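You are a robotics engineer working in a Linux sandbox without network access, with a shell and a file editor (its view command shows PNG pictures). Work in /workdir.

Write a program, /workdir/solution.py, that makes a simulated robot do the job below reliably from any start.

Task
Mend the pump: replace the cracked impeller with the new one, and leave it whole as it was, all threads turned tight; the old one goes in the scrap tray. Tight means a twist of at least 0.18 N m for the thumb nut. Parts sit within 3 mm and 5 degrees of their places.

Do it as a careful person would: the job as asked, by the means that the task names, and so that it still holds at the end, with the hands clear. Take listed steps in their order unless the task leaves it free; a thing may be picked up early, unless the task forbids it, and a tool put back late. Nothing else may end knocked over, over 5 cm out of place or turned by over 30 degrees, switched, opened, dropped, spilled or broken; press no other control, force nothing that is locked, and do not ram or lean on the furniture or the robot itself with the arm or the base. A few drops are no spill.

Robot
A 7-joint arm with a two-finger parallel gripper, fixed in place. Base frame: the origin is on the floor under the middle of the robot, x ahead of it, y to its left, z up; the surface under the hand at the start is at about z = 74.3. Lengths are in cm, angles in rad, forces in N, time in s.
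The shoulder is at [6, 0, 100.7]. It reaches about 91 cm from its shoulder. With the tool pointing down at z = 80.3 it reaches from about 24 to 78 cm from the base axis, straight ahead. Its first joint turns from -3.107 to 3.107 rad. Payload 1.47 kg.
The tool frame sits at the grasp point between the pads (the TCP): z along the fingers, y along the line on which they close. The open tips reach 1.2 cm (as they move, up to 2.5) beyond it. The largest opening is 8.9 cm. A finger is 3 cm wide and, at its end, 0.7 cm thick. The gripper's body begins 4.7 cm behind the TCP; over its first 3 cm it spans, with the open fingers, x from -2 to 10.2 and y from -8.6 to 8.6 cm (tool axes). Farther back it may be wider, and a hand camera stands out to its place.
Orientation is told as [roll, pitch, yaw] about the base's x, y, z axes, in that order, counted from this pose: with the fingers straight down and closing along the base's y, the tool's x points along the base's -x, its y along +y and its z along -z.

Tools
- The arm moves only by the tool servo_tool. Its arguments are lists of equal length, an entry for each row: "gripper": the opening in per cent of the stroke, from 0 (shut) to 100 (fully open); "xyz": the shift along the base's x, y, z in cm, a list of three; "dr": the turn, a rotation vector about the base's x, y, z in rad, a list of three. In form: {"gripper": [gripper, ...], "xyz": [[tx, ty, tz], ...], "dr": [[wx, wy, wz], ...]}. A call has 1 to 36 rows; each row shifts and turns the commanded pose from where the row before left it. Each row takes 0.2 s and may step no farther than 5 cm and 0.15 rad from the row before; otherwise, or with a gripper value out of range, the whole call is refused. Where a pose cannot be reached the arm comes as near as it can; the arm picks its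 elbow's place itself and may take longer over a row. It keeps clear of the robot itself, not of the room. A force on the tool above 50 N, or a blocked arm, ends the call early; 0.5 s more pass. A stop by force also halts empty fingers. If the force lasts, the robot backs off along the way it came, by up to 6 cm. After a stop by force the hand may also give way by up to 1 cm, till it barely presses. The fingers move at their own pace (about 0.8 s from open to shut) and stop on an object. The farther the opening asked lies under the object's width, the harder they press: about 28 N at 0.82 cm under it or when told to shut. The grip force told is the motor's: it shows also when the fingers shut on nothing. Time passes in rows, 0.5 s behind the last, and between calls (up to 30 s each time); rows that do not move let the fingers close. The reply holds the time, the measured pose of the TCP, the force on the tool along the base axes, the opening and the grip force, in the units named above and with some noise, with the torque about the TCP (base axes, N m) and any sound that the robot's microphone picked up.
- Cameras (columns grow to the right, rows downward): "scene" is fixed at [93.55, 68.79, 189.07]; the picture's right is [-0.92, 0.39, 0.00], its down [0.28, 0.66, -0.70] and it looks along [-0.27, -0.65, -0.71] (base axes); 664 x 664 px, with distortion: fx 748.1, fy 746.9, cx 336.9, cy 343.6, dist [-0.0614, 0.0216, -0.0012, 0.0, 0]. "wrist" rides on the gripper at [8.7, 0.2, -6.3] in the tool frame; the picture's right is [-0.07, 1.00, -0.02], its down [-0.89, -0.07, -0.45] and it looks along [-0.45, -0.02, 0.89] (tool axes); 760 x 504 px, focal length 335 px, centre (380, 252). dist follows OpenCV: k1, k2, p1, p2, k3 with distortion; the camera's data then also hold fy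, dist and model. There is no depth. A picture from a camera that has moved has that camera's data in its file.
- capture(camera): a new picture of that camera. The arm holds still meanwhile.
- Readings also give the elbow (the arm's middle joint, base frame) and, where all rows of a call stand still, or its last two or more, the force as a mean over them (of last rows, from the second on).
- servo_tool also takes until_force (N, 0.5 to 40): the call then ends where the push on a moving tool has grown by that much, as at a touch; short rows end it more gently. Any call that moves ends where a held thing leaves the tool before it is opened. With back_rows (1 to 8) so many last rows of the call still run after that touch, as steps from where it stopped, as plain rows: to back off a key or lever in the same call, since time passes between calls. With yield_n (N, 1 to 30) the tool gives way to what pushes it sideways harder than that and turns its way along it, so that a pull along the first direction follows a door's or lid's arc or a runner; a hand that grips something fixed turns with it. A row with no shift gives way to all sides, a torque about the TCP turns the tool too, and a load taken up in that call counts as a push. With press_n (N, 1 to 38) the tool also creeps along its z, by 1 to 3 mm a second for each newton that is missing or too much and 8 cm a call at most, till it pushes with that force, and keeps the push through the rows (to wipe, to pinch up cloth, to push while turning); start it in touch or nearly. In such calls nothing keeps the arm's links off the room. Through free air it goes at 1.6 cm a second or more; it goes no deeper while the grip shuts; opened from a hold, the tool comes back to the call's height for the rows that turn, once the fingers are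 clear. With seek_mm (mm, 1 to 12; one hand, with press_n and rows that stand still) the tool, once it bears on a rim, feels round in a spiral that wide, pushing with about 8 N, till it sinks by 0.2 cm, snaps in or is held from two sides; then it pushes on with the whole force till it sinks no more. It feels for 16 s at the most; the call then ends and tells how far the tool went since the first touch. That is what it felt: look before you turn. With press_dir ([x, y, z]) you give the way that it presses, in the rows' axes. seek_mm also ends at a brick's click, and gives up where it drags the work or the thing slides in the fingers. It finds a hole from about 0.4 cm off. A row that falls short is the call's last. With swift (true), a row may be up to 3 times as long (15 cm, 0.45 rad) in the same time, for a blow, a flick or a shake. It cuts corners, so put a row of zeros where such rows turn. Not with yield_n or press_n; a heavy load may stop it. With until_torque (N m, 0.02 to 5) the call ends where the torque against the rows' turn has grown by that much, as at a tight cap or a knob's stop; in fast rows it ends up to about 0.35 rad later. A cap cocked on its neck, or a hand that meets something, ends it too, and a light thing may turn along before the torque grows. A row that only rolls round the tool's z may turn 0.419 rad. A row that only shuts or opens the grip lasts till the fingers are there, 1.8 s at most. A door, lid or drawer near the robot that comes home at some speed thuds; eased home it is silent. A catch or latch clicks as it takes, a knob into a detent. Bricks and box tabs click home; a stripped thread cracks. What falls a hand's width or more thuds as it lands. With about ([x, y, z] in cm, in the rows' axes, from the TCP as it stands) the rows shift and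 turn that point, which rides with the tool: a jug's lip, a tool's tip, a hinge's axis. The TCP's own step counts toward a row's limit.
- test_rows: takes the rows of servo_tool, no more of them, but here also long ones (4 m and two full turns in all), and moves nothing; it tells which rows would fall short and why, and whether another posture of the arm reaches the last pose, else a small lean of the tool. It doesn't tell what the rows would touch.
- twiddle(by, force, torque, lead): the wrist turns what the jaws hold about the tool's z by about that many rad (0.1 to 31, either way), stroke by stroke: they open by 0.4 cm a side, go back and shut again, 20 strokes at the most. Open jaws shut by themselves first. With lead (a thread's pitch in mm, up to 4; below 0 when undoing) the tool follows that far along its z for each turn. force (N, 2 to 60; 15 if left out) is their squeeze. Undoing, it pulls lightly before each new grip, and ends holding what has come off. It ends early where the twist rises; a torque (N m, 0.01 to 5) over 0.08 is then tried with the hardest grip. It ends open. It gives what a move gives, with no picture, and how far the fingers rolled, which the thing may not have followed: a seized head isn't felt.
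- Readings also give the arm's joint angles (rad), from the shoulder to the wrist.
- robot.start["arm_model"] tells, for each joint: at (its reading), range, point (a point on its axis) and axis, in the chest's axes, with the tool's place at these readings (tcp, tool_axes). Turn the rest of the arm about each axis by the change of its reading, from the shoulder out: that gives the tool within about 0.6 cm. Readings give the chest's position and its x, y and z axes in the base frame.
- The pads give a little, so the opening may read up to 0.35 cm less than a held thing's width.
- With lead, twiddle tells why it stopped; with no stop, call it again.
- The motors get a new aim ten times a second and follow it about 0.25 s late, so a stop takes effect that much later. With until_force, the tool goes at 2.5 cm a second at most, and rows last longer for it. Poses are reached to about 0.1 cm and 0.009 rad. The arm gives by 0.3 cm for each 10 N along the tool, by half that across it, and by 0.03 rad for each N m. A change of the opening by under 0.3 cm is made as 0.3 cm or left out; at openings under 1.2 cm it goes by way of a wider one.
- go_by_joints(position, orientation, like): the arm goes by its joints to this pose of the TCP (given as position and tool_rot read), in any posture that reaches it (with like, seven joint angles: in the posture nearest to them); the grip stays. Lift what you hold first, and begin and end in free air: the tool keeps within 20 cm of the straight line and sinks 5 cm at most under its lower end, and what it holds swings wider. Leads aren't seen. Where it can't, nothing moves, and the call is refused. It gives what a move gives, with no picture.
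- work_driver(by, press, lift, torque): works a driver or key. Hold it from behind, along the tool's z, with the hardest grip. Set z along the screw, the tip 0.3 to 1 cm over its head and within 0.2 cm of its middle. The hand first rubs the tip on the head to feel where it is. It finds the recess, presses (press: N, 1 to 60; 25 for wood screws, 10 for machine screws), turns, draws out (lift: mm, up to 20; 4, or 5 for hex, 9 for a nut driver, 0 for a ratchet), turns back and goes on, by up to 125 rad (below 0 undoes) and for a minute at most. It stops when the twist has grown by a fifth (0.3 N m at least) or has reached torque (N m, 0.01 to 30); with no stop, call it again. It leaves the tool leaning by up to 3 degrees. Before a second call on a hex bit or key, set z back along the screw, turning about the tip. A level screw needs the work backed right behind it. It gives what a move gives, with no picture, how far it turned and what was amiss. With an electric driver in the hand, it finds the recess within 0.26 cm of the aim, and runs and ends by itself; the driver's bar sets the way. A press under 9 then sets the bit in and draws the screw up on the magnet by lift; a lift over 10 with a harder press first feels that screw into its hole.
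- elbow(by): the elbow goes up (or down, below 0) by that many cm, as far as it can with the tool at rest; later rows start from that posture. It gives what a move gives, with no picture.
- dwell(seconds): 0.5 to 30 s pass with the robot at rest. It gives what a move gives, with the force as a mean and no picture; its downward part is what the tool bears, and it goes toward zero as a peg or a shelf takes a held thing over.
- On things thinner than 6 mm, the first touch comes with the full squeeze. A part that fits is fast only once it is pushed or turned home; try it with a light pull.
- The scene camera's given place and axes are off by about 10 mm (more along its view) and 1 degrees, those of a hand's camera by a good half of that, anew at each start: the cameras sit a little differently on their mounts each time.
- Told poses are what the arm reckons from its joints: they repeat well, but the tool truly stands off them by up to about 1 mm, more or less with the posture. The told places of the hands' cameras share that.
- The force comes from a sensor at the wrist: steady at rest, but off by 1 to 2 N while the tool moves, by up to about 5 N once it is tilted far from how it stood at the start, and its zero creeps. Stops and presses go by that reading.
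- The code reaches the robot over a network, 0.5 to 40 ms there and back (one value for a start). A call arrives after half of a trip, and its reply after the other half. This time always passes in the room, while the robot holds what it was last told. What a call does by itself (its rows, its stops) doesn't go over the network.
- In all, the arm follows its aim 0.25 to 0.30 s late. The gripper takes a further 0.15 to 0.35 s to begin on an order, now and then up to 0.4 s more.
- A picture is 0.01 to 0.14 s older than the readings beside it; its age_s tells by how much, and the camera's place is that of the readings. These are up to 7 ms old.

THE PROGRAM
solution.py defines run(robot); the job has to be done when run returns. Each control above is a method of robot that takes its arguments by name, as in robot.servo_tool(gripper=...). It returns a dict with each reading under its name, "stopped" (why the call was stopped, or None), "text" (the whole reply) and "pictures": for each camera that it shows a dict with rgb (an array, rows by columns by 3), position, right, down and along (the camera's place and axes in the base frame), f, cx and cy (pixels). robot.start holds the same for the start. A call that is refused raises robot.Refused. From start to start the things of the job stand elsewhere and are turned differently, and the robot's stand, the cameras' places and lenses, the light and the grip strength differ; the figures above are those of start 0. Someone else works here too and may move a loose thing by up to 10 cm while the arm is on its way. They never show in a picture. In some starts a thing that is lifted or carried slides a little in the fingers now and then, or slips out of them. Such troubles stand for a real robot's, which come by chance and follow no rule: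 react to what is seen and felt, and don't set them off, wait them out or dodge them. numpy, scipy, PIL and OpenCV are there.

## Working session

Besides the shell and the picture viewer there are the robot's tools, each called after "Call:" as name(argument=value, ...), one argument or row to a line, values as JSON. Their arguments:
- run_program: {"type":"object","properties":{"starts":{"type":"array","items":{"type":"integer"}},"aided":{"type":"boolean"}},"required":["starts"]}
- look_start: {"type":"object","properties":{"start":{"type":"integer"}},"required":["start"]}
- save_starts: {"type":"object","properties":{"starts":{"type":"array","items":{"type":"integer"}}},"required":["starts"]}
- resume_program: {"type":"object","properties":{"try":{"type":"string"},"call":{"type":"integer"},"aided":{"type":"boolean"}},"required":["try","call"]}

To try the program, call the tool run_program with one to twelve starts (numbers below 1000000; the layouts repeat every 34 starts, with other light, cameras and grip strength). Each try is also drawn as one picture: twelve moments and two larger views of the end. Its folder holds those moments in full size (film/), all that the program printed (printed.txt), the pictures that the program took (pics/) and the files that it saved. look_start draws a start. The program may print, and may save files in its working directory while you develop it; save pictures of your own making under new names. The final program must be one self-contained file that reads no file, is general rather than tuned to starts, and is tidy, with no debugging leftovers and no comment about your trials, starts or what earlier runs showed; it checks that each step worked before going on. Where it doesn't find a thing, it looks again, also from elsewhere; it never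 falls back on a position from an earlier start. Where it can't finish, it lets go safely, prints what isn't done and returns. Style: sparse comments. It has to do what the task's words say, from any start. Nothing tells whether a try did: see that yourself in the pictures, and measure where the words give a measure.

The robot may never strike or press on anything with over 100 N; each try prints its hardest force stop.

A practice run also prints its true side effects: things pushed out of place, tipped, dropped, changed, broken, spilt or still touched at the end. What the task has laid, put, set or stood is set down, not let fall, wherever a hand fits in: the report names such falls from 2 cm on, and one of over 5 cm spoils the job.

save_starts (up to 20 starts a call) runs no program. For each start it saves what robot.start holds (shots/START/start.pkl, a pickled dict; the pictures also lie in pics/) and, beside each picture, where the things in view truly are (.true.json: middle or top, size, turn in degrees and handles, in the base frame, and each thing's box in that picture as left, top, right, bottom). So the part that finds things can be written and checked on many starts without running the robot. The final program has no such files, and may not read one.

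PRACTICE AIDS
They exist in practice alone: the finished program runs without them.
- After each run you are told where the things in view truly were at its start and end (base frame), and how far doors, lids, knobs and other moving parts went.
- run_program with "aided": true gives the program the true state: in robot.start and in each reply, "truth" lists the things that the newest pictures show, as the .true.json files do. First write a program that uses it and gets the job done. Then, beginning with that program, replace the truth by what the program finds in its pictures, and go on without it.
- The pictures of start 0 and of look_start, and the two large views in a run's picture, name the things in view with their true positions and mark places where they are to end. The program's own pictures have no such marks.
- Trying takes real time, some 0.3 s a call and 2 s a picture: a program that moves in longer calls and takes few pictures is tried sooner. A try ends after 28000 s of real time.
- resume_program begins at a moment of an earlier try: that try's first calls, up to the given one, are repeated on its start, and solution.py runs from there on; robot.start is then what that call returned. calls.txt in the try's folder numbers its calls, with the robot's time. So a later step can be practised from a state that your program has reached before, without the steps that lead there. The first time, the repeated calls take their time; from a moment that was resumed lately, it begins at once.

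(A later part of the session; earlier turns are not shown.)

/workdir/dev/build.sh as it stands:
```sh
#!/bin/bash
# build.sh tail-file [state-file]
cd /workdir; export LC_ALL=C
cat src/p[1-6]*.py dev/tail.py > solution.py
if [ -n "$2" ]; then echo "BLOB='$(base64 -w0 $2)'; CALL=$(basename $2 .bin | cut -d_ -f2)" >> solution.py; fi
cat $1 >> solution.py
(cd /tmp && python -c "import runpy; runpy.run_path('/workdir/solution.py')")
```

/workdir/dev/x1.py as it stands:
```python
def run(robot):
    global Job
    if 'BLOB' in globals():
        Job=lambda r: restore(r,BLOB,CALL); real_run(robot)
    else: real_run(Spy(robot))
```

Call:
run_program(
  starts=[5000,5001,5002,5003,5004,5005,5006,5007,5008,5009,5010,5011],
)

```text
start 5000: the program ran to its end; ended at 896 s after 481 calls; force stops 0; side effects: none; picture: runs/035_start5000/film.png
truly, at the start (base frame, cm): new impeller middle [12.0, -47.8, 75.7], turned 136.0 degrees; pump housing middle [37.1, -45.2, 88.0], turned -142.0 degrees; pump strainer middle [38.4, -46.9, 89.8], turned -142.0 degrees; thumb nut middle [43.3, -43.1, 89.7], turned -142.0 degrees; thumb nut middle [33.5, -50.7, 89.7], turned -142.0 degrees; sump scrap top [17.4, -62.4, 74.9], turned -128.0 degrees
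truly, at the end (base frame, cm): pump housing middle [37.2, -45.2, 88.0], turned -142.0 degrees; pump strainer middle [38.4, -46.8, 89.8], turned -142.0 degrees; thumb nut middle [43.3, -43.1, 89.7], turned -57.0 degrees; thumb nut middle [33.5, -50.7, 89.7], turned -53.0 degrees; cracked impeller middle [17.3, -62.5, 76.1], turned 158.0 degrees; sump scrap top [17.4, -62.4, 74.9], turned -128.0 degrees; scrap tray middle [17.4, -62.4, 75.7], turned -128.0 degrees; leaflet middle [69.4, -46.0, 86.8], turned -133.0 degrees
The pump is mended, and the cracked impeller is in the scrap tray.

start 5001: the program ran to its end; ended at 947 s after 488 calls; force stops 0; side effects: none; picture: runs/035_start5001/film.png
truly, at the start (base frame, cm): new impeller middle [12.2, -43.9, 74.4], turned -79.0 degrees; pump housing middle [41.2, -42.1, 87.1], turned -146.0 degrees; pump strainer middle [42.4, -43.9, 88.8], turned -146.0 degrees; thumb nut middle [47.7, -40.4, 88.8], turned -146.0 degrees; thumb nut middle [37.1, -47.5, 88.8], turned -146.0 degrees; sump scrap top [24.7, -56.7, 73.5], turned -168.0 degrees; scrap tray middle [24.7, -56.7, 74.4], turned -168.0 degrees
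truly, at the end (base frame, cm): pump housing middle [41.2, -42.1, 87.1], turned -146.0 degrees; pump strainer middle [42.4, -44.0, 88.8], turned -146.0 degrees; thumb nut middle [47.7, -40.4, 88.8], turned 146.0 degrees; thumb nut middle [37.1, -47.5, 88.8], turned 162.0 degrees; cracked impeller middle [24.7, -56.7, 74.8], turned -116.0 degrees; sump scrap top [24.7, -56.7, 73.5], turned -168.0 degrees; scrap tray middle [24.7, -56.7, 74.4], turned -168.0 degrees
The pump is mended, and the cracked impeller is in the scrap tray.

start 5002: the program ran to its end; ended at 934 s after 510 calls; force stops 0; side effects: none; picture: runs/035_start5002/film.png
truly, at the start (base frame, cm): new impeller middle [22.7, -49.1, 76.2], turned 107.0 degrees; pump housing middle [35.1, -55.7, 88.4], turned -148.0 degrees; pump strainer middle [36.2, -57.5, 90.1], turned -148.0 degrees; thumb nut middle [41.4, -54.3, 90.0], turned -148.0 degrees; thumb nut middle [31.0, -60.7, 90.0], turned -148.0 degrees; sump scrap top [24.4, -75.5, 75.4], turned -158.0 degrees
truly, at the end (base frame, cm): pump housing middle [35.0, -55.7, 88.4], turned -149.0 degrees; pump strainer middle [36.1, -57.5, 90.1], turned -148.0 degrees; thumb nut middle [41.4, -54.3, 90.0], turned 117.0 degrees; thumb nut middle [31.0, -60.7, 90.0], turned 120.0 degrees; cracked impeller middle [24.3, -75.0, 76.6], turned 146.0 degrees; sump scrap top [24.4, -75.5, 75.4], turned -158.0 degrees; scrap tray middle [24.4, -75.5, 76.2], turned -158.0 degrees; leaflet middle [67.7, -64.9, 87.7], turned -132.0 degrees
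The pump is mended, and the cracked impeller is in the scrap tray.

start 5003: the program ran to its end; ended at 910 s after 494 calls; force stops 0; side effects: none; picture: runs/035_start5003/film.png
truly, at the start (base frame, cm): new impeller middle [61.4, -23.4, 75.4], turned 44.0 degrees; pump housing middle [50.6, -35.0, 87.6], turned -133.0 degrees; pump strainer middle [52.1, -36.5, 89.3], turned -133.0 degrees; thumb nut middle [56.3, -32.0, 89.3], turned -133.0 degrees; thumb nut middle [47.9, -41.0, 89.3], turned -133.0 degrees; sump scrap top [32.2, -36.6, 74.5], turned -129.0 degrees; scrap tray middle [32.2, -36.6, 75.4], turned -129.0 degrees
truly, at the end (base frame, cm): pump housing middle [50.6, -35.0, 87.6], turned -133.0 degrees; pump strainer middle [52.0, -36.5, 89.3], turned -133.0 degrees; thumb nut middle [56.3, -32.0, 89.3], turned 98.0 degrees; thumb nut middle [47.9, -41.0, 89.3], turned 98.0 degrees; cracked impeller middle [32.2, -36.5, 75.8], turned -133.0 degrees; sump scrap top [32.2, -36.6, 74.5], turned -129.0 degrees; scrap tray middle [32.2, -36.6, 75.4], turned -129.0 degrees; leaflet middle [81.9, -43.1, 86.8], turned -141.0 degrees
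The pump is mended, and the cracked impeller is in the scrap tray.

start 5004: the program ran to its end; ended at 895 s after 483 calls; force stops 0; side effects: none; picture: runs/035_start5004/film.png
truly, at the start (base frame, cm): new impeller middle [40.7, -32.2, 76.3], turned 99.0 degrees; pump housing middle [53.2, -25.4, 88.9], turned -120.0 degrees; pump strainer middle [55.2, -26.5, 90.7], turned -120.0 degrees; thumb nut middle [58.4, -21.0, 90.7], turned -120.0 degrees; thumb nut middle [51.9, -32.0, 90.7], turned -120.0 degrees; sump scrap top [50.5, -46.5, 75.4], turned -138.0 degrees
truly, at the end (base frame, cm): pump housing middle [53.2, -25.3, 88.9], turned -120.0 degrees; pump strainer middle [55.1, -26.5, 90.7], turned -120.0 degrees; thumb nut middle [58.4, -21.0, 90.7], turned 35.0 degrees; thumb nut middle [51.9, -32.0, 90.7], turned 26.0 degrees; cracked impeller middle [50.6, -46.5, 76.6], turned -150.0 degrees; sump scrap top [50.5, -46.5, 75.4], turned -138.0 degrees; scrap tray middle [50.5, -46.5, 76.2], turned -138.0 degrees; leaflet middle [86.7, -24.5, 87.9], turned -111.0 degrees
The pump is mended, and the cracked impeller is in the scrap tray.

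start 5005: the program ran to its end; ended at 885 s after 476 calls; force stops 0; side effects: none; picture: runs/035_start5005/film.png
truly, at the start (base frame, cm): new impeller middle [31.7, -38.4, 74.7], turned 54.0 degrees; pump housing middle [51.9, -43.6, 87.8], turned -132.0 degrees; pump strainer middle [53.6, -45.1, 89.6], turned -132.0 degrees; thumb nut middle [58.0, -40.2, 89.5], turned -132.0 degrees; thumb nut middle [49.2, -50.0, 89.5], turned -132.0 degrees; sump scrap top [36.8, -59.5, 73.7], turned 48.0 degrees
truly, at the end (base frame, cm): pump housing middle [52.0, -43.7, 87.8], turned -132.0 degrees; pump strainer middle [53.7, -45.1, 89.6], turned -132.0 degrees; thumb nut middle [58.0, -40.2, 89.6], turned -67.0 degrees; thumb nut middle [49.2, -50.0, 89.6], turned -70.0 degrees; cracked impeller middle [36.7, -59.5, 75.1], turned 78.0 degrees; sump scrap top [36.8, -59.5, 73.7], turned 48.0 degrees; scrap tray middle [36.8, -59.5, 74.6], turned 48.0 degrees; leaflet middle [80.1, -47.3, 86.5], turned -133.0 degrees
The pump is mended, and the cracked impeller is in the scrap tray.

start 5006: the program ran to its end; ended at 878 s after 479 calls; force stops 0; side effects: none; picture: runs/035_start5006/film.png
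truly, at the start (base frame, cm): new impeller middle [37.7, -36.3, 75.1], turned -86.0 degrees; pump housing middle [54.6, -41.4, 88.4], turned -141.0 degrees; pump strainer middle [56.1, -43.2, 90.2], turned -141.0 degrees; thumb nut middle [61.2, -39.0, 90.2], turned -141.0 degrees; thumb nut middle [50.9, -47.4, 90.2], turned -141.0 degrees; sump scrap top [38.7, -54.7, 74.1], turned -162.0 degrees
truly, at the end (base frame, cm): pump housing middle [54.6, -41.4, 88.4], turned -141.0 degrees; pump strainer middle [56.0, -43.2, 90.2], turned -141.0 degrees; thumb nut middle [61.2, -39.0, 90.2], turned -100.0 degrees; thumb nut middle [50.9, -47.4, 90.2], turned -102.0 degrees; cracked impeller middle [38.7, -54.8, 75.5], turned -111.0 degrees; sump scrap top [38.7, -54.7, 74.2], turned -162.0 degrees; scrap tray middle [38.7, -54.7, 75.0], turned -162.0 degrees; leaflet middle [83.6, -50.4, 86.6], turned -136.0 degrees
The pump is mended, and the cracked impeller is in the scrap tray.

start 5007: the program ran to its end; ended at 1015 s after 522 calls; force stops 0; side effects: none; picture: runs/035_start5007/film.png
truly, at the start (base frame, cm): new impeller middle [26.2, -23.0, 75.6], turned 137.0 degrees; pump housing middle [44.4, -31.5, 88.3], turned -130.0 degrees; pump strainer middle [46.1, -32.9, 90.1], turned -130.0 degrees; thumb nut middle [50.2, -28.0, 90.0], turned -130.0 degrees; thumb nut middle [42.1, -37.8, 90.0], turned -130.0 degrees; sump scrap top [32.3, -50.7, 74.7], turned 33.0 degrees
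truly, at the end (base frame, cm): pump housing middle [44.4, -31.5, 88.3], turned -130.0 degrees; pump strainer middle [46.1, -32.9, 90.1], turned -130.0 degrees; thumb nut middle [50.2, -28.0, 90.0], turned 37.0 degrees; thumb nut middle [42.1, -37.8, 90.0], turned 31.0 degrees; cracked impeller middle [32.3, -50.7, 76.0], turned -160.0 degrees; sump scrap top [32.3, -50.7, 74.7], turned 33.0 degrees; scrap tray middle [32.3, -50.7, 75.6], turned 33.0 degrees; leaflet middle [75.0, -34.7, 87.6], turned -135.0 degrees
The pump is mended, and the cracked impeller is in the scrap tray.

start 5008: the program ran to its end; ended at 895 s after 491 calls; force stops 0; side effects: none; picture: runs/035_start5008/film.png
truly, at the start (base frame, cm): new impeller middle [34.9, -29.7, 75.7], turned 65.0 degrees; pump housing middle [50.1, -31.4, 88.1], turned -135.0 degrees; pump strainer middle [51.7, -33.0, 89.9], turned -135.0 degrees; thumb nut middle [56.1, -28.5, 89.8], turned -135.0 degrees; thumb nut middle [47.3, -37.4, 89.8], turned -135.0 degrees; sump scrap top [31.0, -41.6, 74.8], turned -144.0 degrees
truly, at the end (base frame, cm): pump housing middle [50.2, -31.4, 88.1], turned -135.0 degrees; pump strainer middle [51.7, -33.0, 89.9], turned -135.0 degrees; thumb nut middle [56.1, -28.5, 89.8], turned -12.0 degrees; thumb nut middle [47.3, -37.4, 89.8], turned -9.0 degrees; cracked impeller middle [31.0, -41.6, 76.1], turned -135.0 degrees; sump scrap top [31.0, -41.6, 74.8], turned -144.0 degrees; scrap tray middle [31.0, -41.6, 75.7], turned -144.0 degrees
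The pump is mended, and the cracked impeller is in the scrap tray.

start 5009: the program ran to its end; ended at 823 s after 454 calls; force stops 0; side effects: none; picture: runs/035_start5009/film.png
truly, at the start (base frame, cm): new impeller middle [39.0, -45.3, 74.7], turned 134.0 degrees; pump housing middle [53.7, -39.0, 86.7], turned -127.0 degrees; pump strainer middle [55.3, -40.3, 88.4], turned -127.0 degrees; thumb nut middle [58.9, -35.4, 88.3], turned -127.0 degrees; thumb nut middle [51.8, -45.1, 88.3], turned -127.0 degrees; sump scrap top [43.3, -61.0, 73.9], turned -125.0 degrees
truly, at the end (base frame, cm): pump housing middle [53.7, -39.0, 86.7], turned -127.0 degrees; pump strainer middle [55.3, -40.2, 88.4], turned -126.0 degrees; thumb nut middle [58.9, -35.4, 88.3], turned -84.0 degrees; thumb nut middle [51.8, -45.1, 88.3], turned -78.0 degrees; cracked impeller middle [43.1, -61.1, 75.1], turned -157.0 degrees; sump scrap top [43.3, -61.0, 73.9], turned -125.0 degrees; scrap tray middle [43.3, -61.0, 74.7], turned -125.0 degrees; leaflet middle [84.5, -32.7, 86.1], turned -115.0 degrees
The pump is mended, and the cracked impeller is in the scrap tray.

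start 5010: the program ran to its end; ended at 958 s after 510 calls; force stops 0; side effects: none; picture: runs/035_start5010/film.png
truly, at the start (base frame, cm): new impeller middle [10.2, -40.3, 74.4], turned -124.0 degrees; pump housing middle [30.3, -48.1, 88.1], turned -150.0 degrees; pump strainer middle [31.5, -50.2, 90.1], turned -150.0 degrees; thumb nut middle [37.4, -46.7, 90.0], turned -150.0 degrees; thumb nut middle [25.5, -53.6, 90.0], turned -150.0 degrees; sump scrap top [17.0, -62.9, 73.4], turned 126.0 degrees
truly, at the end (base frame, cm): pump housing middle [30.2, -48.0, 88.1], turned -150.0 degrees; pump strainer middle [31.4, -50.1, 90.1], turned -150.0 degrees; thumb nut middle [37.4, -46.7, 90.0], turned -20.0 degrees; thumb nut middle [25.5, -53.6, 90.0], turned -9.0 degrees; cracked impeller middle [16.9, -62.9, 74.8], turned -120.0 degrees; sump scrap top [17.0, -62.9, 73.4], turned 126.0 degrees; scrap tray middle [17.0, -62.9, 74.3], turned 126.0 degrees
The pump is mended, and the cracked impeller is in the scrap tray.

start 5011: the program ran to its end; ended at 1003 s after 533 calls; force stops 0; side effects: none; picture: runs/035_start5011/film.png
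truly, at the start (base frame, cm): new impeller middle [21.0, -47.9, 76.3], turned -78.0 degrees; pump housing middle [45.0, -38.8, 90.1], turned -138.0 degrees; pump strainer middle [46.7, -40.6, 92.1], turned -138.0 degrees; thumb nut middle [51.8, -36.0, 92.0], turned -138.0 degrees; thumb nut middle [41.5, -45.3, 92.0], turned -138.0 degrees; sump scrap top [36.1, -52.9, 76.1], turned 106.0 degrees
truly, at the end (base frame, cm): pump housing middle [45.0, -38.8, 90.1], turned -138.0 degrees; pump strainer middle [46.6, -40.6, 92.1], turned -138.0 degrees; thumb nut middle [51.8, -36.0, 92.0], turned 23.0 degrees; thumb nut middle [41.5, -45.3, 92.0], turned 16.0 degrees; cracked impeller middle [35.8, -53.0, 77.4], turned -17.0 degrees; sump scrap top [36.1, -52.9, 76.1], turned 106.0 degrees; scrap tray middle [36.1, -52.9, 76.9], turned 106.0 degrees
The pump is mended, and the cracked impeller is in the scrap tray.
```

```bash
cd /workdir && grep -c dwell runs/035_*/calls.txt | sed 's/runs.035_start//; s/.calls.txt//' | tr '\n' ' '; cmp solution.py runs/035_start5000/solution.py && echo same
```

```text
5000:0 5001:0 5002:0 5003:0 5004:0 5005:0 5006:0 5007:0 5008:0 5009:0 5010:0 5011:0 same
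```

View /workdir/runs/035_start5011/film.png

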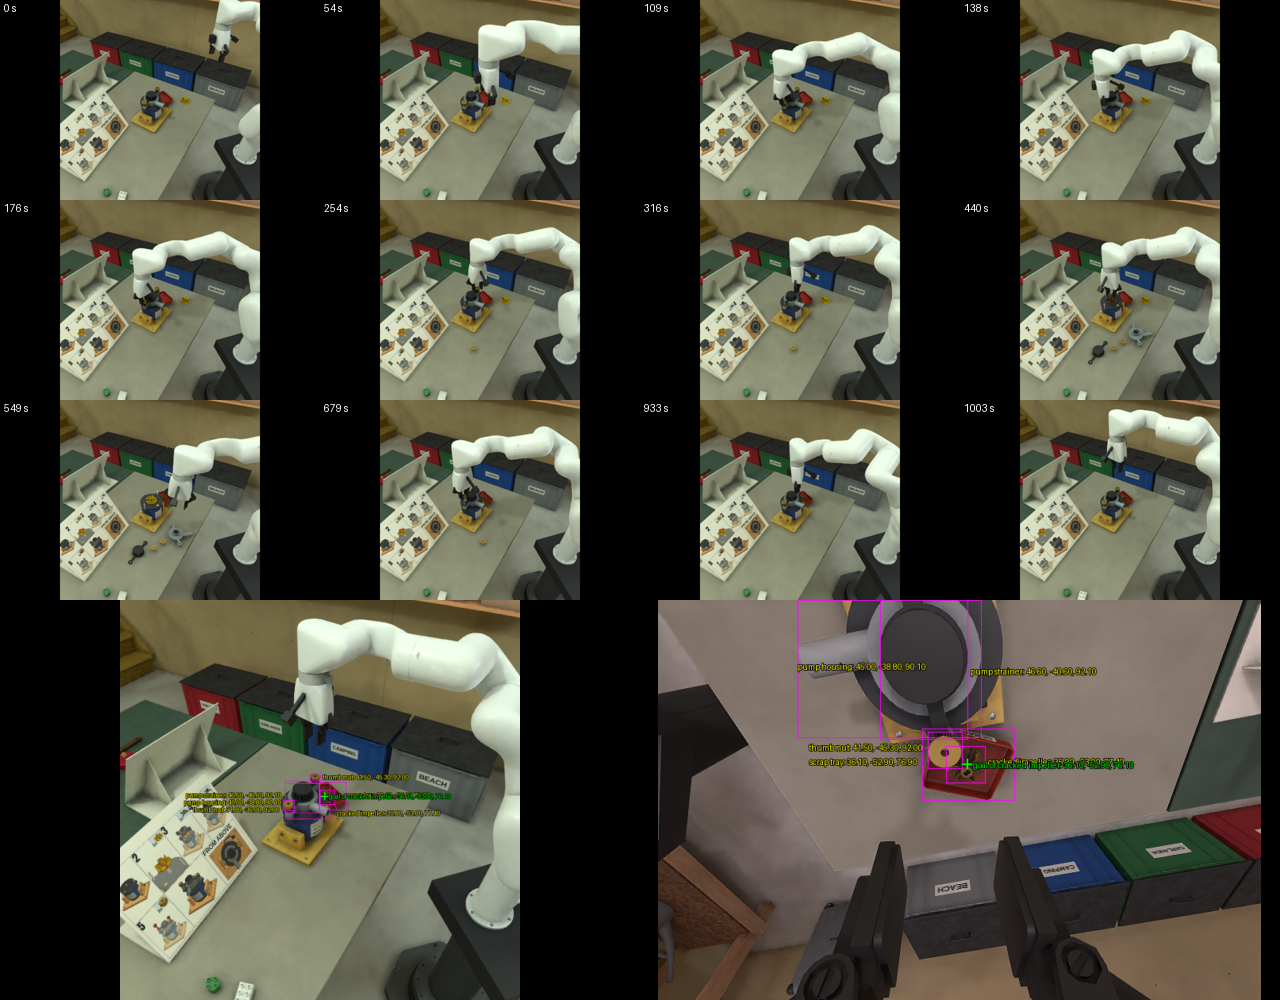

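```bash
cd /workdir && grep -c dwell runs/032_start64/calls.txt runs/031_start46/calls.txt; cat runs/035_*/calls.txt | awk '{print $4}' | sort | uniq -c
```

```text
runs/032_start64/calls.txt:3
runs/031_start46/calls.txt:3
    412 capture
    462 go_by_joints
   5047 servo_tool
```

Call:
run_program(
  starts=[5012,5013,5014,5015,5016,5017,5018,5019,5020,5021,5022,5023],
)

```text
start 5012: the program ran to its end; ended at 915 s after 498 calls; force stops 0; side effects: none; picture: runs/036_start5012/film.png
truly, at the start (base frame, cm): new impeller middle [29.7, -36.9, 75.6], turned 32.0 degrees; pump housing middle [52.3, -24.7, 88.2], turned -131.0 degrees; pump strainer middle [53.9, -26.1, 90.0], turned -131.0 degrees; thumb nut middle [58.1, -21.4, 89.9], turned -131.0 degrees; thumb nut middle [49.8, -30.9, 89.9], turned -131.0 degrees; sump scrap top [40.1, -44.9, 74.7], turned 40.0 degrees
truly, at the end (base frame, cm): pump housing middle [52.3, -24.8, 88.2], turned -131.0 degrees; pump strainer middle [53.9, -26.2, 90.0], turned -131.0 degrees; thumb nut middle [58.1, -21.4, 89.9], turned 124.0 degrees; thumb nut middle [49.8, -30.9, 89.9], turned 125.0 degrees; cracked impeller middle [39.9, -45.0, 76.0], turned -101.0 degrees; sump scrap top [40.1, -44.9, 74.7], turned 40.0 degrees; scrap tray middle [40.1, -44.9, 75.6], turned 40.0 degrees; leaflet middle [81.5, -33.0, 87.4], turned -133.0 degrees
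The pump is mended, and the cracked impeller is in the scrap tray.

start 5013: the program ran to its end; ended at 1060 s after 569 calls; force stops 0; side effects: none; picture: runs/036_start5013/film.png
truly, at the start (base frame, cm): new impeller middle [44.5, -25.8, 74.8], turned 10.0 degrees; pump housing middle [60.6, -29.7, 87.9], turned -128.0 degrees; pump strainer middle [62.4, -31.1, 89.7], turned -128.0 degrees; thumb nut middle [66.4, -25.9, 89.6], turned -128.0 degrees; thumb nut middle [58.4, -36.3, 89.6], turned -128.0 degrees; sump scrap top [59.2, -54.1, 73.9], turned -163.0 degrees
truly, at the end (base frame, cm): pump housing middle [60.6, -29.7, 87.9], turned -128.0 degrees; pump strainer middle [62.3, -31.1, 89.7], turned -128.0 degrees; thumb nut middle [66.4, -25.9, 89.6], turned 37.0 degrees; thumb nut middle [58.4, -36.3, 89.6], turned 57.0 degrees; cracked impeller middle [58.9, -53.8, 75.2], turned -95.0 degrees; sump scrap top [59.2, -54.1, 73.9], turned -163.0 degrees; scrap tray middle [59.2, -54.1, 74.8], turned -163.0 degrees; leaflet middle [86.9, -32.1, 85.9], turned -130.0 degrees
The pump is mended, and the cracked impeller is in the scrap tray.

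start 5014: the program ran to its end; ended at 1097 s after 575 calls; force stops 0; side effects: none; picture: runs/036_start5014/film.png
truly, at the start (base frame, cm): new impeller middle [48.2, -30.5, 75.8], turned -129.0 degrees; pump housing middle [62.3, -25.1, 89.4], turned -122.0 degrees; pump strainer middle [64.3, -26.4, 91.3], turned -122.0 degrees; thumb nut middle [67.9, -20.6, 91.2], turned -122.0 degrees; thumb nut middle [60.7, -32.1, 91.2], turned -122.0 degrees; sump scrap top [61.4, -49.9, 74.8], turned 129.0 degrees
truly, at the end (base frame, cm): pump housing middle [62.3, -25.1, 89.4], turned -122.0 degrees; pump strainer middle [64.3, -26.4, 91.3], turned -122.0 degrees; thumb nut middle [67.9, -20.6, 91.2], turned -136.0 degrees; thumb nut middle [60.7, -32.1, 91.2], turned 61.0 degrees; cracked impeller middle [61.3, -50.0, 76.2], turned -90.0 degrees; sump scrap top [61.4, -49.9, 74.8], turned 129.0 degrees; scrap tray middle [61.4, -49.9, 75.6], turned 129.0 degrees; leaflet middle [94.2, -14.3, 87.3], turned -123.0 degrees
The pump is mended, and the cracked impeller is in the scrap tray.

start 5015: the program ran to its end; ended at 924 s after 506 calls; force stops 0; side effects: none; picture: runs/036_start5015/film.png
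truly, at the start (base frame, cm): new impeller middle [46.8, -27.3, 75.8], turned -142.0 degrees; pump housing middle [59.2, -28.2, 89.3], turned -125.0 degrees; pump strainer middle [61.1, -29.5, 91.2], turned -125.0 degrees; thumb nut middle [65.0, -24.0, 91.2], turned -125.0 degrees; thumb nut middle [57.2, -35.1, 91.2], turned -125.0 degrees; sump scrap top [44.9, -47.9, 74.8], turned -97.0 degrees; scrap tray middle [44.9, -47.9, 75.7], turned -97.0 degrees
truly, at the end (base frame, cm): pump housing middle [59.2, -28.2, 89.3], turned -125.0 degrees; pump strainer middle [61.1, -29.6, 91.2], turned -125.0 degrees; thumb nut middle [65.0, -24.0, 91.2], turned 179.0 degrees; thumb nut middle [57.2, -35.1, 91.2], turned -172.0 degrees; cracked impeller middle [44.9, -48.1, 76.2], turned -95.0 degrees; sump scrap top [44.9, -47.9, 74.8], turned -97.0 degrees; scrap tray middle [44.9, -47.9, 75.7], turned -97.0 degrees
The pump is mended, and the cracked impeller is in the scrap tray.

start 5016: the program ran to its end; ended at 1041 s after 531 calls; force stops 0; side effects: none; picture: runs/036_start5016/film.png
truly, at the start (base frame, cm): new impeller middle [31.3, -29.4, 74.9], turned -97.0 degrees; pump housing middle [48.2, -38.3, 88.4], turned -136.0 degrees; pump strainer middle [49.8, -40.0, 90.3], turned -136.0 degrees; thumb nut middle [54.7, -35.3, 90.2], turned -136.0 degrees; thumb nut middle [45.0, -44.8, 90.2], turned -136.0 degrees; sump scrap top [35.1, -58.0, 73.9], turned -130.0 degrees
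truly, at the end (base frame, cm): pump housing middle [48.2, -38.4, 88.4], turned -136.0 degrees; pump strainer middle [49.9, -40.0, 90.3], turned -136.0 degrees; thumb nut middle [54.7, -35.3, 90.2], turned -97.0 degrees; thumb nut middle [45.0, -44.8, 90.2], turned -100.0 degrees; cracked impeller middle [35.0, -57.9, 75.2], turned -136.0 degrees; sump scrap top [35.1, -58.0, 73.9], turned -130.0 degrees; scrap tray middle [35.1, -58.0, 74.7], turned -130.0 degrees
The pump is mended, and the cracked impeller is in the scrap tray.

start 5017: the program ran to its end; ended at 906 s after 474 calls; force stops 0; side effects: none; picture: runs/036_start5017/film.png
truly, at the start (base frame, cm): new impeller middle [30.7, -38.9, 74.5], turned 128.0 degrees; pump housing middle [41.9, -41.2, 87.4], turned -137.0 degrees; pump strainer middle [43.4, -42.8, 89.2], turned -137.0 degrees; thumb nut middle [48.2, -38.4, 89.2], turned -137.0 degrees; thumb nut middle [38.6, -47.2, 89.2], turned -137.0 degrees; sump scrap top [32.1, -62.4, 73.5], turned -53.0 degrees
truly, at the end (base frame, cm): pump housing middle [41.9, -41.1, 87.4], turned -137.0 degrees; pump strainer middle [43.5, -42.8, 89.2], turned -137.0 degrees; thumb nut middle [48.2, -38.4, 89.2], turned 173.0 degrees; thumb nut middle [38.6, -47.2, 89.2], turned 178.0 degrees; cracked impeller middle [32.7, -61.7, 74.8], turned 66.0 degrees; sump scrap top [32.1, -62.4, 73.5], turned -53.0 degrees; scrap tray middle [32.1, -62.4, 74.4], turned -53.0 degrees; leaflet middle [71.6, -47.7, 86.1], turned -125.0 degrees
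The pump is mended, and the cracked impeller is in the scrap tray.

start 5018: the program ran to its end; ended at 952 s after 503 calls; force stops 0; side effects: none; picture: runs/036_start5018/film.png
truly, at the start (base frame, cm): new impeller middle [30.8, -27.2, 75.8], turned -9.0 degrees; pump housing middle [42.5, -38.0, 88.4], turned -140.0 degrees; pump strainer middle [43.9, -39.7, 90.2], turned -140.0 degrees; thumb nut middle [48.8, -35.7, 90.2], turned -140.0 degrees; thumb nut middle [39.0, -43.8, 90.2], turned -140.0 degrees; sump scrap top [28.7, -54.8, 74.9], turned -176.0 degrees
truly, at the end (base frame, cm): pump housing middle [42.5, -38.0, 88.4], turned -140.0 degrees; pump strainer middle [44.0, -39.8, 90.2], turned -140.0 degrees; thumb nut middle [48.8, -35.7, 90.2], turned 59.0 degrees; thumb nut middle [39.0, -43.8, 90.2], turned 66.0 degrees; cracked impeller middle [28.5, -54.7, 76.1], turned -110.0 degrees; sump scrap top [28.7, -54.8, 74.9], turned -176.0 degrees; scrap tray middle [28.7, -54.8, 75.7], turned -176.0 degrees
The pump is mended, and the cracked impeller is in the scrap tray.

start 5019: the program ran to its end; ended at 862 s after 459 calls; force stops 0; side effects: none; picture: runs/036_start5019/film.png
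truly, at the start (base frame, cm): new impeller middle [43.9, -30.5, 75.6], turned -61.0 degrees; pump housing middle [59.9, -26.3, 88.5], turned -130.0 degrees; pump strainer middle [61.6, -27.8, 90.4], turned -130.0 degrees; thumb nut middle [65.7, -22.8, 90.3], turned -130.0 degrees; thumb nut middle [57.5, -32.8, 90.3], turned -130.0 degrees; sump scrap top [51.0, -43.6, 74.7], turned -132.0 degrees
truly, at the end (base frame, cm): pump housing middle [59.8, -26.4, 88.5], turned -130.0 degrees; pump strainer middle [61.6, -27.7, 90.4], turned -130.0 degrees; thumb nut middle [65.7, -22.8, 90.3], turned -78.0 degrees; thumb nut middle [57.5, -32.8, 90.3], turned -87.0 degrees; cracked impeller middle [51.0, -43.3, 76.0], turned -10.0 degrees; sump scrap top [51.0, -43.6, 74.7], turned -132.0 degrees; scrap tray middle [51.0, -43.6, 75.6], turned -132.0 degrees; leaflet middle [90.8, -25.0, 86.6], turned -115.0 degrees
The pump is mended, and the cracked impeller is in the scrap tray.

start 5020: the program ran to its end; ended at 967 s after 512 calls; force stops 0; side effects: none; picture: runs/036_start5020/film.png
truly, at the start (base frame, cm): new impeller middle [19.7, -52.3, 75.8], turned -34.0 degrees; pump housing middle [45.1, -43.1, 89.0], turned -145.0 degrees; pump strainer middle [46.4, -45.0, 90.9], turned -145.0 degrees; thumb nut middle [51.9, -41.2, 90.8], turned -145.0 degrees; thumb nut middle [41.0, -48.8, 90.8], turned -145.0 degrees; sump scrap top [37.0, -63.9, 74.8], turned -133.0 degrees
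truly, at the end (base frame, cm): pump housing middle [45.1, -43.2, 89.0], turned -145.0 degrees; pump strainer middle [46.4, -45.0, 90.9], turned -145.0 degrees; thumb nut middle [51.9, -41.2, 90.8], turned -69.0 degrees; thumb nut middle [41.0, -48.8, 90.8], turned -56.0 degrees; cracked impeller middle [36.9, -63.9, 76.1], turned -145.0 degrees; sump scrap top [37.0, -63.9, 74.8], turned -133.0 degrees; scrap tray middle [37.0, -63.9, 75.6], turned -133.0 degrees
The pump is mended, and the cracked impeller is in the scrap tray.

start 5021: the program ran to its end; ended at 964 s after 521 calls; force stops 0; side effects: none; picture: runs/036_start5021/film.png
truly, at the start (base frame, cm): new impeller middle [32.8, -38.7, 75.6], turned -136.0 degrees; pump housing middle [45.0, -41.2, 88.8], turned -138.0 degrees; pump strainer middle [46.5, -42.9, 90.6], turned -138.0 degrees; thumb nut middle [51.5, -38.5, 90.6], turned -138.0 degrees; thumb nut middle [41.6, -47.3, 90.6], turned -138.0 degrees; sump scrap top [24.7, -50.6, 74.6], turned 19.0 degrees
truly, at the end (base frame, cm): pump housing middle [45.0, -41.2, 88.8], turned -139.0 degrees; pump strainer middle [46.5, -43.0, 90.6], turned -139.0 degrees; thumb nut middle [51.5, -38.5, 90.6], turned 79.0 degrees; thumb nut middle [41.6, -47.3, 90.6], turned 74.0 degrees; cracked impeller middle [24.8, -50.6, 76.0], turned -108.0 degrees; sump scrap top [24.7, -50.6, 74.7], turned 19.0 degrees; scrap tray middle [24.7, -50.6, 75.5], turned 19.0 degrees; leaflet middle [74.9, -50.1, 86.5], turned -128.0 degrees
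The pump is mended, and the cracked impeller is in the scrap tray.

start 5022: the program ran to its end; ended at 992 s after 534 calls; force stops 0; side effects: none; picture: runs/036_start5022/film.png
truly, at the start (base frame, cm): new impeller middle [15.5, -53.5, 74.3], turned 76.0 degrees; pump housing middle [44.4, -52.4, 86.1], turned -148.0 degrees; pump strainer middle [45.5, -54.2, 87.8], turned -148.0 degrees; thumb nut middle [50.6, -51.0, 87.8], turned -148.0 degrees; thumb nut middle [40.5, -57.4, 87.8], turned -148.0 degrees; sump scrap top [29.6, -65.7, 73.4], turned -115.0 degrees
truly, at the end (base frame, cm): pump housing middle [44.4, -52.4, 86.1], turned -148.0 degrees; pump strainer middle [45.5, -54.2, 87.8], turned -148.0 degrees; thumb nut middle [50.6, -51.0, 87.8], turned 33.0 degrees; thumb nut middle [40.5, -57.4, 87.8], turned 32.0 degrees; cracked impeller middle [29.5, -65.8, 74.7], turned 152.0 degrees; sump scrap top [29.6, -65.7, 73.4], turned -115.0 degrees; scrap tray middle [29.6, -65.7, 74.3], turned -115.0 degrees; leaflet middle [77.6, -57.8, 86.3], turned -155.0 degrees
The pump is mended, and the cracked impeller is in the scrap tray.

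start 5023: the program ran to its end; ended at 934 s after 526 calls; force stops 0; side effects: none; picture: runs/036_start5023/film.png
truly, at the start (base frame, cm): new impeller middle [43.5, -49.8, 74.4], turned -6.0 degrees; pump housing middle [57.0, -31.9, 86.2], turned -128.0 degrees; pump strainer middle [58.6, -33.2, 87.9], turned -128.0 degrees; thumb nut middle [62.2, -28.5, 87.8], turned -128.0 degrees; thumb nut middle [55.0, -37.9, 87.8], turned -128.0 degrees; sump scrap top [54.9, -58.9, 73.6], turned -114.0 degrees
truly, at the end (base frame, cm): pump housing middle [57.0, -32.0, 86.2], turned -128.0 degrees; pump strainer middle [58.5, -33.2, 87.9], turned -128.0 degrees; thumb nut middle [62.2, -28.5, 87.8], turned -10.0 degrees; thumb nut middle [55.0, -37.9, 87.8], turned -1.0 degrees; cracked impeller middle [54.6, -58.6, 74.8], turned -127.0 degrees; sump scrap top [54.9, -58.9, 73.6], turned -114.0 degrees; scrap tray middle [54.9, -58.9, 74.4], turned -114.0 degrees
The pump is mended, and the cracked impeller is in the scrap tray.
```

```bash
cd /workdir && grep -c dwell runs/036_*/calls.txt | sed 's/runs.036_start//; s/.calls.txt//' | tr '\n' ' '; grep dwell runs/036_*/calls.txt; cp solution.py /tmp/final_v1.py; dev/build.sh dev/x1.py
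```

```text
5012:0 5013:1 5014:1 5015:0 5016:1 5017:0 5018:0 5019:0 5020:0 5021:0 5022:0 5023:0 runs/036_start5013/calls.txt:86 187.9 s dwell
runs/036_start5014/calls.txt:85 186.1 s dwell
runs/036_start5016/calls.txt:143 305.7 s dwell
```

Call:
run_program(
  starts=[5014,5013],
  aided=true,
)

```text
start 5014: the program ran to its end; ended at 945 s after 523 calls; force stops 0; side effects: none; picture: runs/037_start5014/film.png
truly, at the start (base frame, cm): new impeller middle [48.2, -30.5, 75.8], turned -129.0 degrees; pump housing middle [62.3, -25.1, 89.4], turned -122.0 degrees; pump strainer middle [64.3, -26.4, 91.3], turned -122.0 degrees; thumb nut middle [67.9, -20.6, 91.2], turned -122.0 degrees; thumb nut middle [60.7, -32.1, 91.2], turned -122.0 degrees; sump scrap top [61.4, -49.9, 74.8], turned 129.0 degrees
truly, at the end (base frame, cm): pump housing middle [62.3, -25.1, 89.4], turned -122.0 degrees; pump strainer middle [64.3, -26.4, 91.3], turned -122.0 degrees; thumb nut middle [67.9, -20.6, 91.2], turned 65.0 degrees; thumb nut middle [60.7, -32.1, 91.2], turned 69.0 degrees; cracked impeller middle [61.2, -50.1, 76.2], turned -85.0 degrees; sump scrap top [61.4, -49.9, 74.8], turned 129.0 degrees; scrap tray middle [61.4, -49.9, 75.6], turned 129.0 degrees; leaflet middle [94.2, -14.3, 87.3], turned -123.0 degrees
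The pump is mended, and the cracked impeller is in the scrap tray.

start 5013: the program ran to its end; ended at 988 s after 538 calls; force stops 0; side effects: none; picture: runs/037_start5013/film.png
truly, at the start (base frame, cm): new impeller middle [44.5, -25.8, 74.8], turned 10.0 degrees; pump housing middle [60.6, -29.7, 87.9], turned -128.0 degrees; pump strainer middle [62.4, -31.1, 89.7], turned -128.0 degrees; thumb nut middle [66.4, -25.9, 89.6], turned -128.0 degrees; thumb nut middle [58.4, -36.3, 89.6], turned -128.0 degrees; sump scrap top [59.2, -54.1, 73.9], turned -163.0 degrees
truly, at the end (base frame, cm): pump housing middle [60.5, -29.7, 87.9], turned -128.0 degrees; pump strainer middle [62.3, -31.1, 89.7], turned -128.0 degrees; thumb nut middle [66.4, -25.9, 89.6], turned 49.0 degrees; thumb nut middle [58.4, -36.3, 89.6], turned 59.0 degrees; cracked impeller middle [58.9, -53.9, 75.2], turned -95.0 degrees; sump scrap top [59.2, -54.1, 73.9], turned -163.0 degrees; scrap tray middle [59.2, -54.1, 74.8], turned -163.0 degrees; leaflet middle [86.9, -32.1, 85.9], turned -130.0 degrees
The pump is mended, and the cracked impeller is in the scrap tray.
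```

```bash
cd /workdir && grep -E "^> (tighten|withdraw)" runs/037_start5014/log.txt; N=$(grep -m1 "^> tighten" runs/037_start5014/log.txt | awk '{print $NF}'); dev/build.sh dev/x1.py runs/037_start5014/state_$N.bin; tail -2 runs/036_start5014/calls.txt
```

```text
> tighten thumb nutA @ 481
> tighten thumb nutB @ 503
> withdraw @ 521
574 1095.8 s servo_tool
575 1097.0 s go_by_joints
```

Call:
resume_program(
  try="036_start5014",
  call=575,
)

```text
start 5014: the program ran to its end; ended at 1147 s after 41 calls; force stops 0; side effects: none; picture: runs/038_start5014/film.png
truly, at the start (base frame, cm): new impeller middle [48.2, -30.5, 75.8], turned -129.0 degrees; pump housing middle [62.3, -25.1, 89.4], turned -122.0 degrees; pump strainer middle [64.3, -26.4, 91.3], turned -122.0 degrees; thumb nut middle [67.9, -20.6, 91.2], turned -122.0 degrees; thumb nut middle [60.7, -32.1, 91.2], turned -122.0 degrees; sump scrap top [61.4, -49.9, 74.8], turned 129.0 degrees
truly, at the end (base frame, cm): pump housing middle [62.3, -25.1, 89.4], turned -122.0 degrees; pump strainer middle [64.3, -26.4, 91.3], turned -122.0 degrees; thumb nut middle [67.9, -20.6, 91.2], turned -137.0 degrees; thumb nut middle [60.7, -32.1, 91.2], turned 60.0 degrees; cracked impeller middle [61.3, -50.0, 76.2], turned -90.0 degrees; sump scrap top [61.4, -49.9, 74.8], turned 129.0 degrees; scrap tray middle [61.4, -49.9, 75.6], turned 129.0 degrees; leaflet middle [94.2, -14.3, 87.3], turned -123.0 degrees
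The pump is mended, and the cracked impeller is in the scrap tray.
```

```bash
cd /workdir && cp /tmp/final_v1.py solution.py && grep "torque" runs/038_start5014/log.txt | sed -E 's/ p \[[^]]*\]//; s/ q \[[^]]*\]//' | cut -c1-230
```

```text
  #490 servo 35 [0.0, 0.0, 0.0, -3.4] {'torque': 0.27} t 1108.5 r [0.002, 0.0, -2.129] F [-1.6, 0.4, 0.2] T -0.17 gap 2.69 27.9 ['stopped in row 3: the torque grew by the amount asked; the commanded pose is now the measured one']
  #494 servo 35 [0.0, 0.0, 0.0, -3.4] {'torque': 0.27} t 1112.9 r [0.0, 0.0, -2.149] F [-2.0, 0.5, 0.4] T -0.23 gap 2.69 27.6 ['stopped in row 3: the torque grew by the amount asked; the commanded pose is now the measured one']
  #499 servo 35 [0.0, 0.0, 0.0, -3.4] {'torque': 0.27} t 1118.0 r [0.0, 0.002, -2.152] F [-1.9, 0.0, -0.1] T -0.23 gap 2.69 28.1 ['stopped in row 3: the torque grew by the amount asked; the commanded pose is now the measured one']
  #510 servo 35 [0.0, 0.0, 0.0, -3.4] {'torque': 0.27} t 1132.6 r [-0.002, 0.002, -2.354] F [-1.5, 0.5, 0.0] T -0.27 gap 2.69 27.7 ['stopped in row 3: the torque grew by the amount asked; the commanded pose is now the measured one
  #514 servo 35 [0.0, 0.0, 0.0, -3.4] {'torque': 0.27} t 1137.0 r [0.0, 0.002, -2.358] F [-0.7, 0.5, 0.0] T -0.27 gap 2.69 27.8 ['stopped in row 3: the torque grew by the amount asked; the commanded pose is now the measured one']
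  #518 servo 35 [0.0, 0.0, 0.0, -3.4] {'torque': 0.27} t 1141.5 r [0.0, 0.002, -2.361] F [-1.0, 0.6, -0.1] T -0.29 gap 2.69 28.3 ['stopped in row 3: the torque grew by the amount asked; the commanded pose is now the measured one']
```

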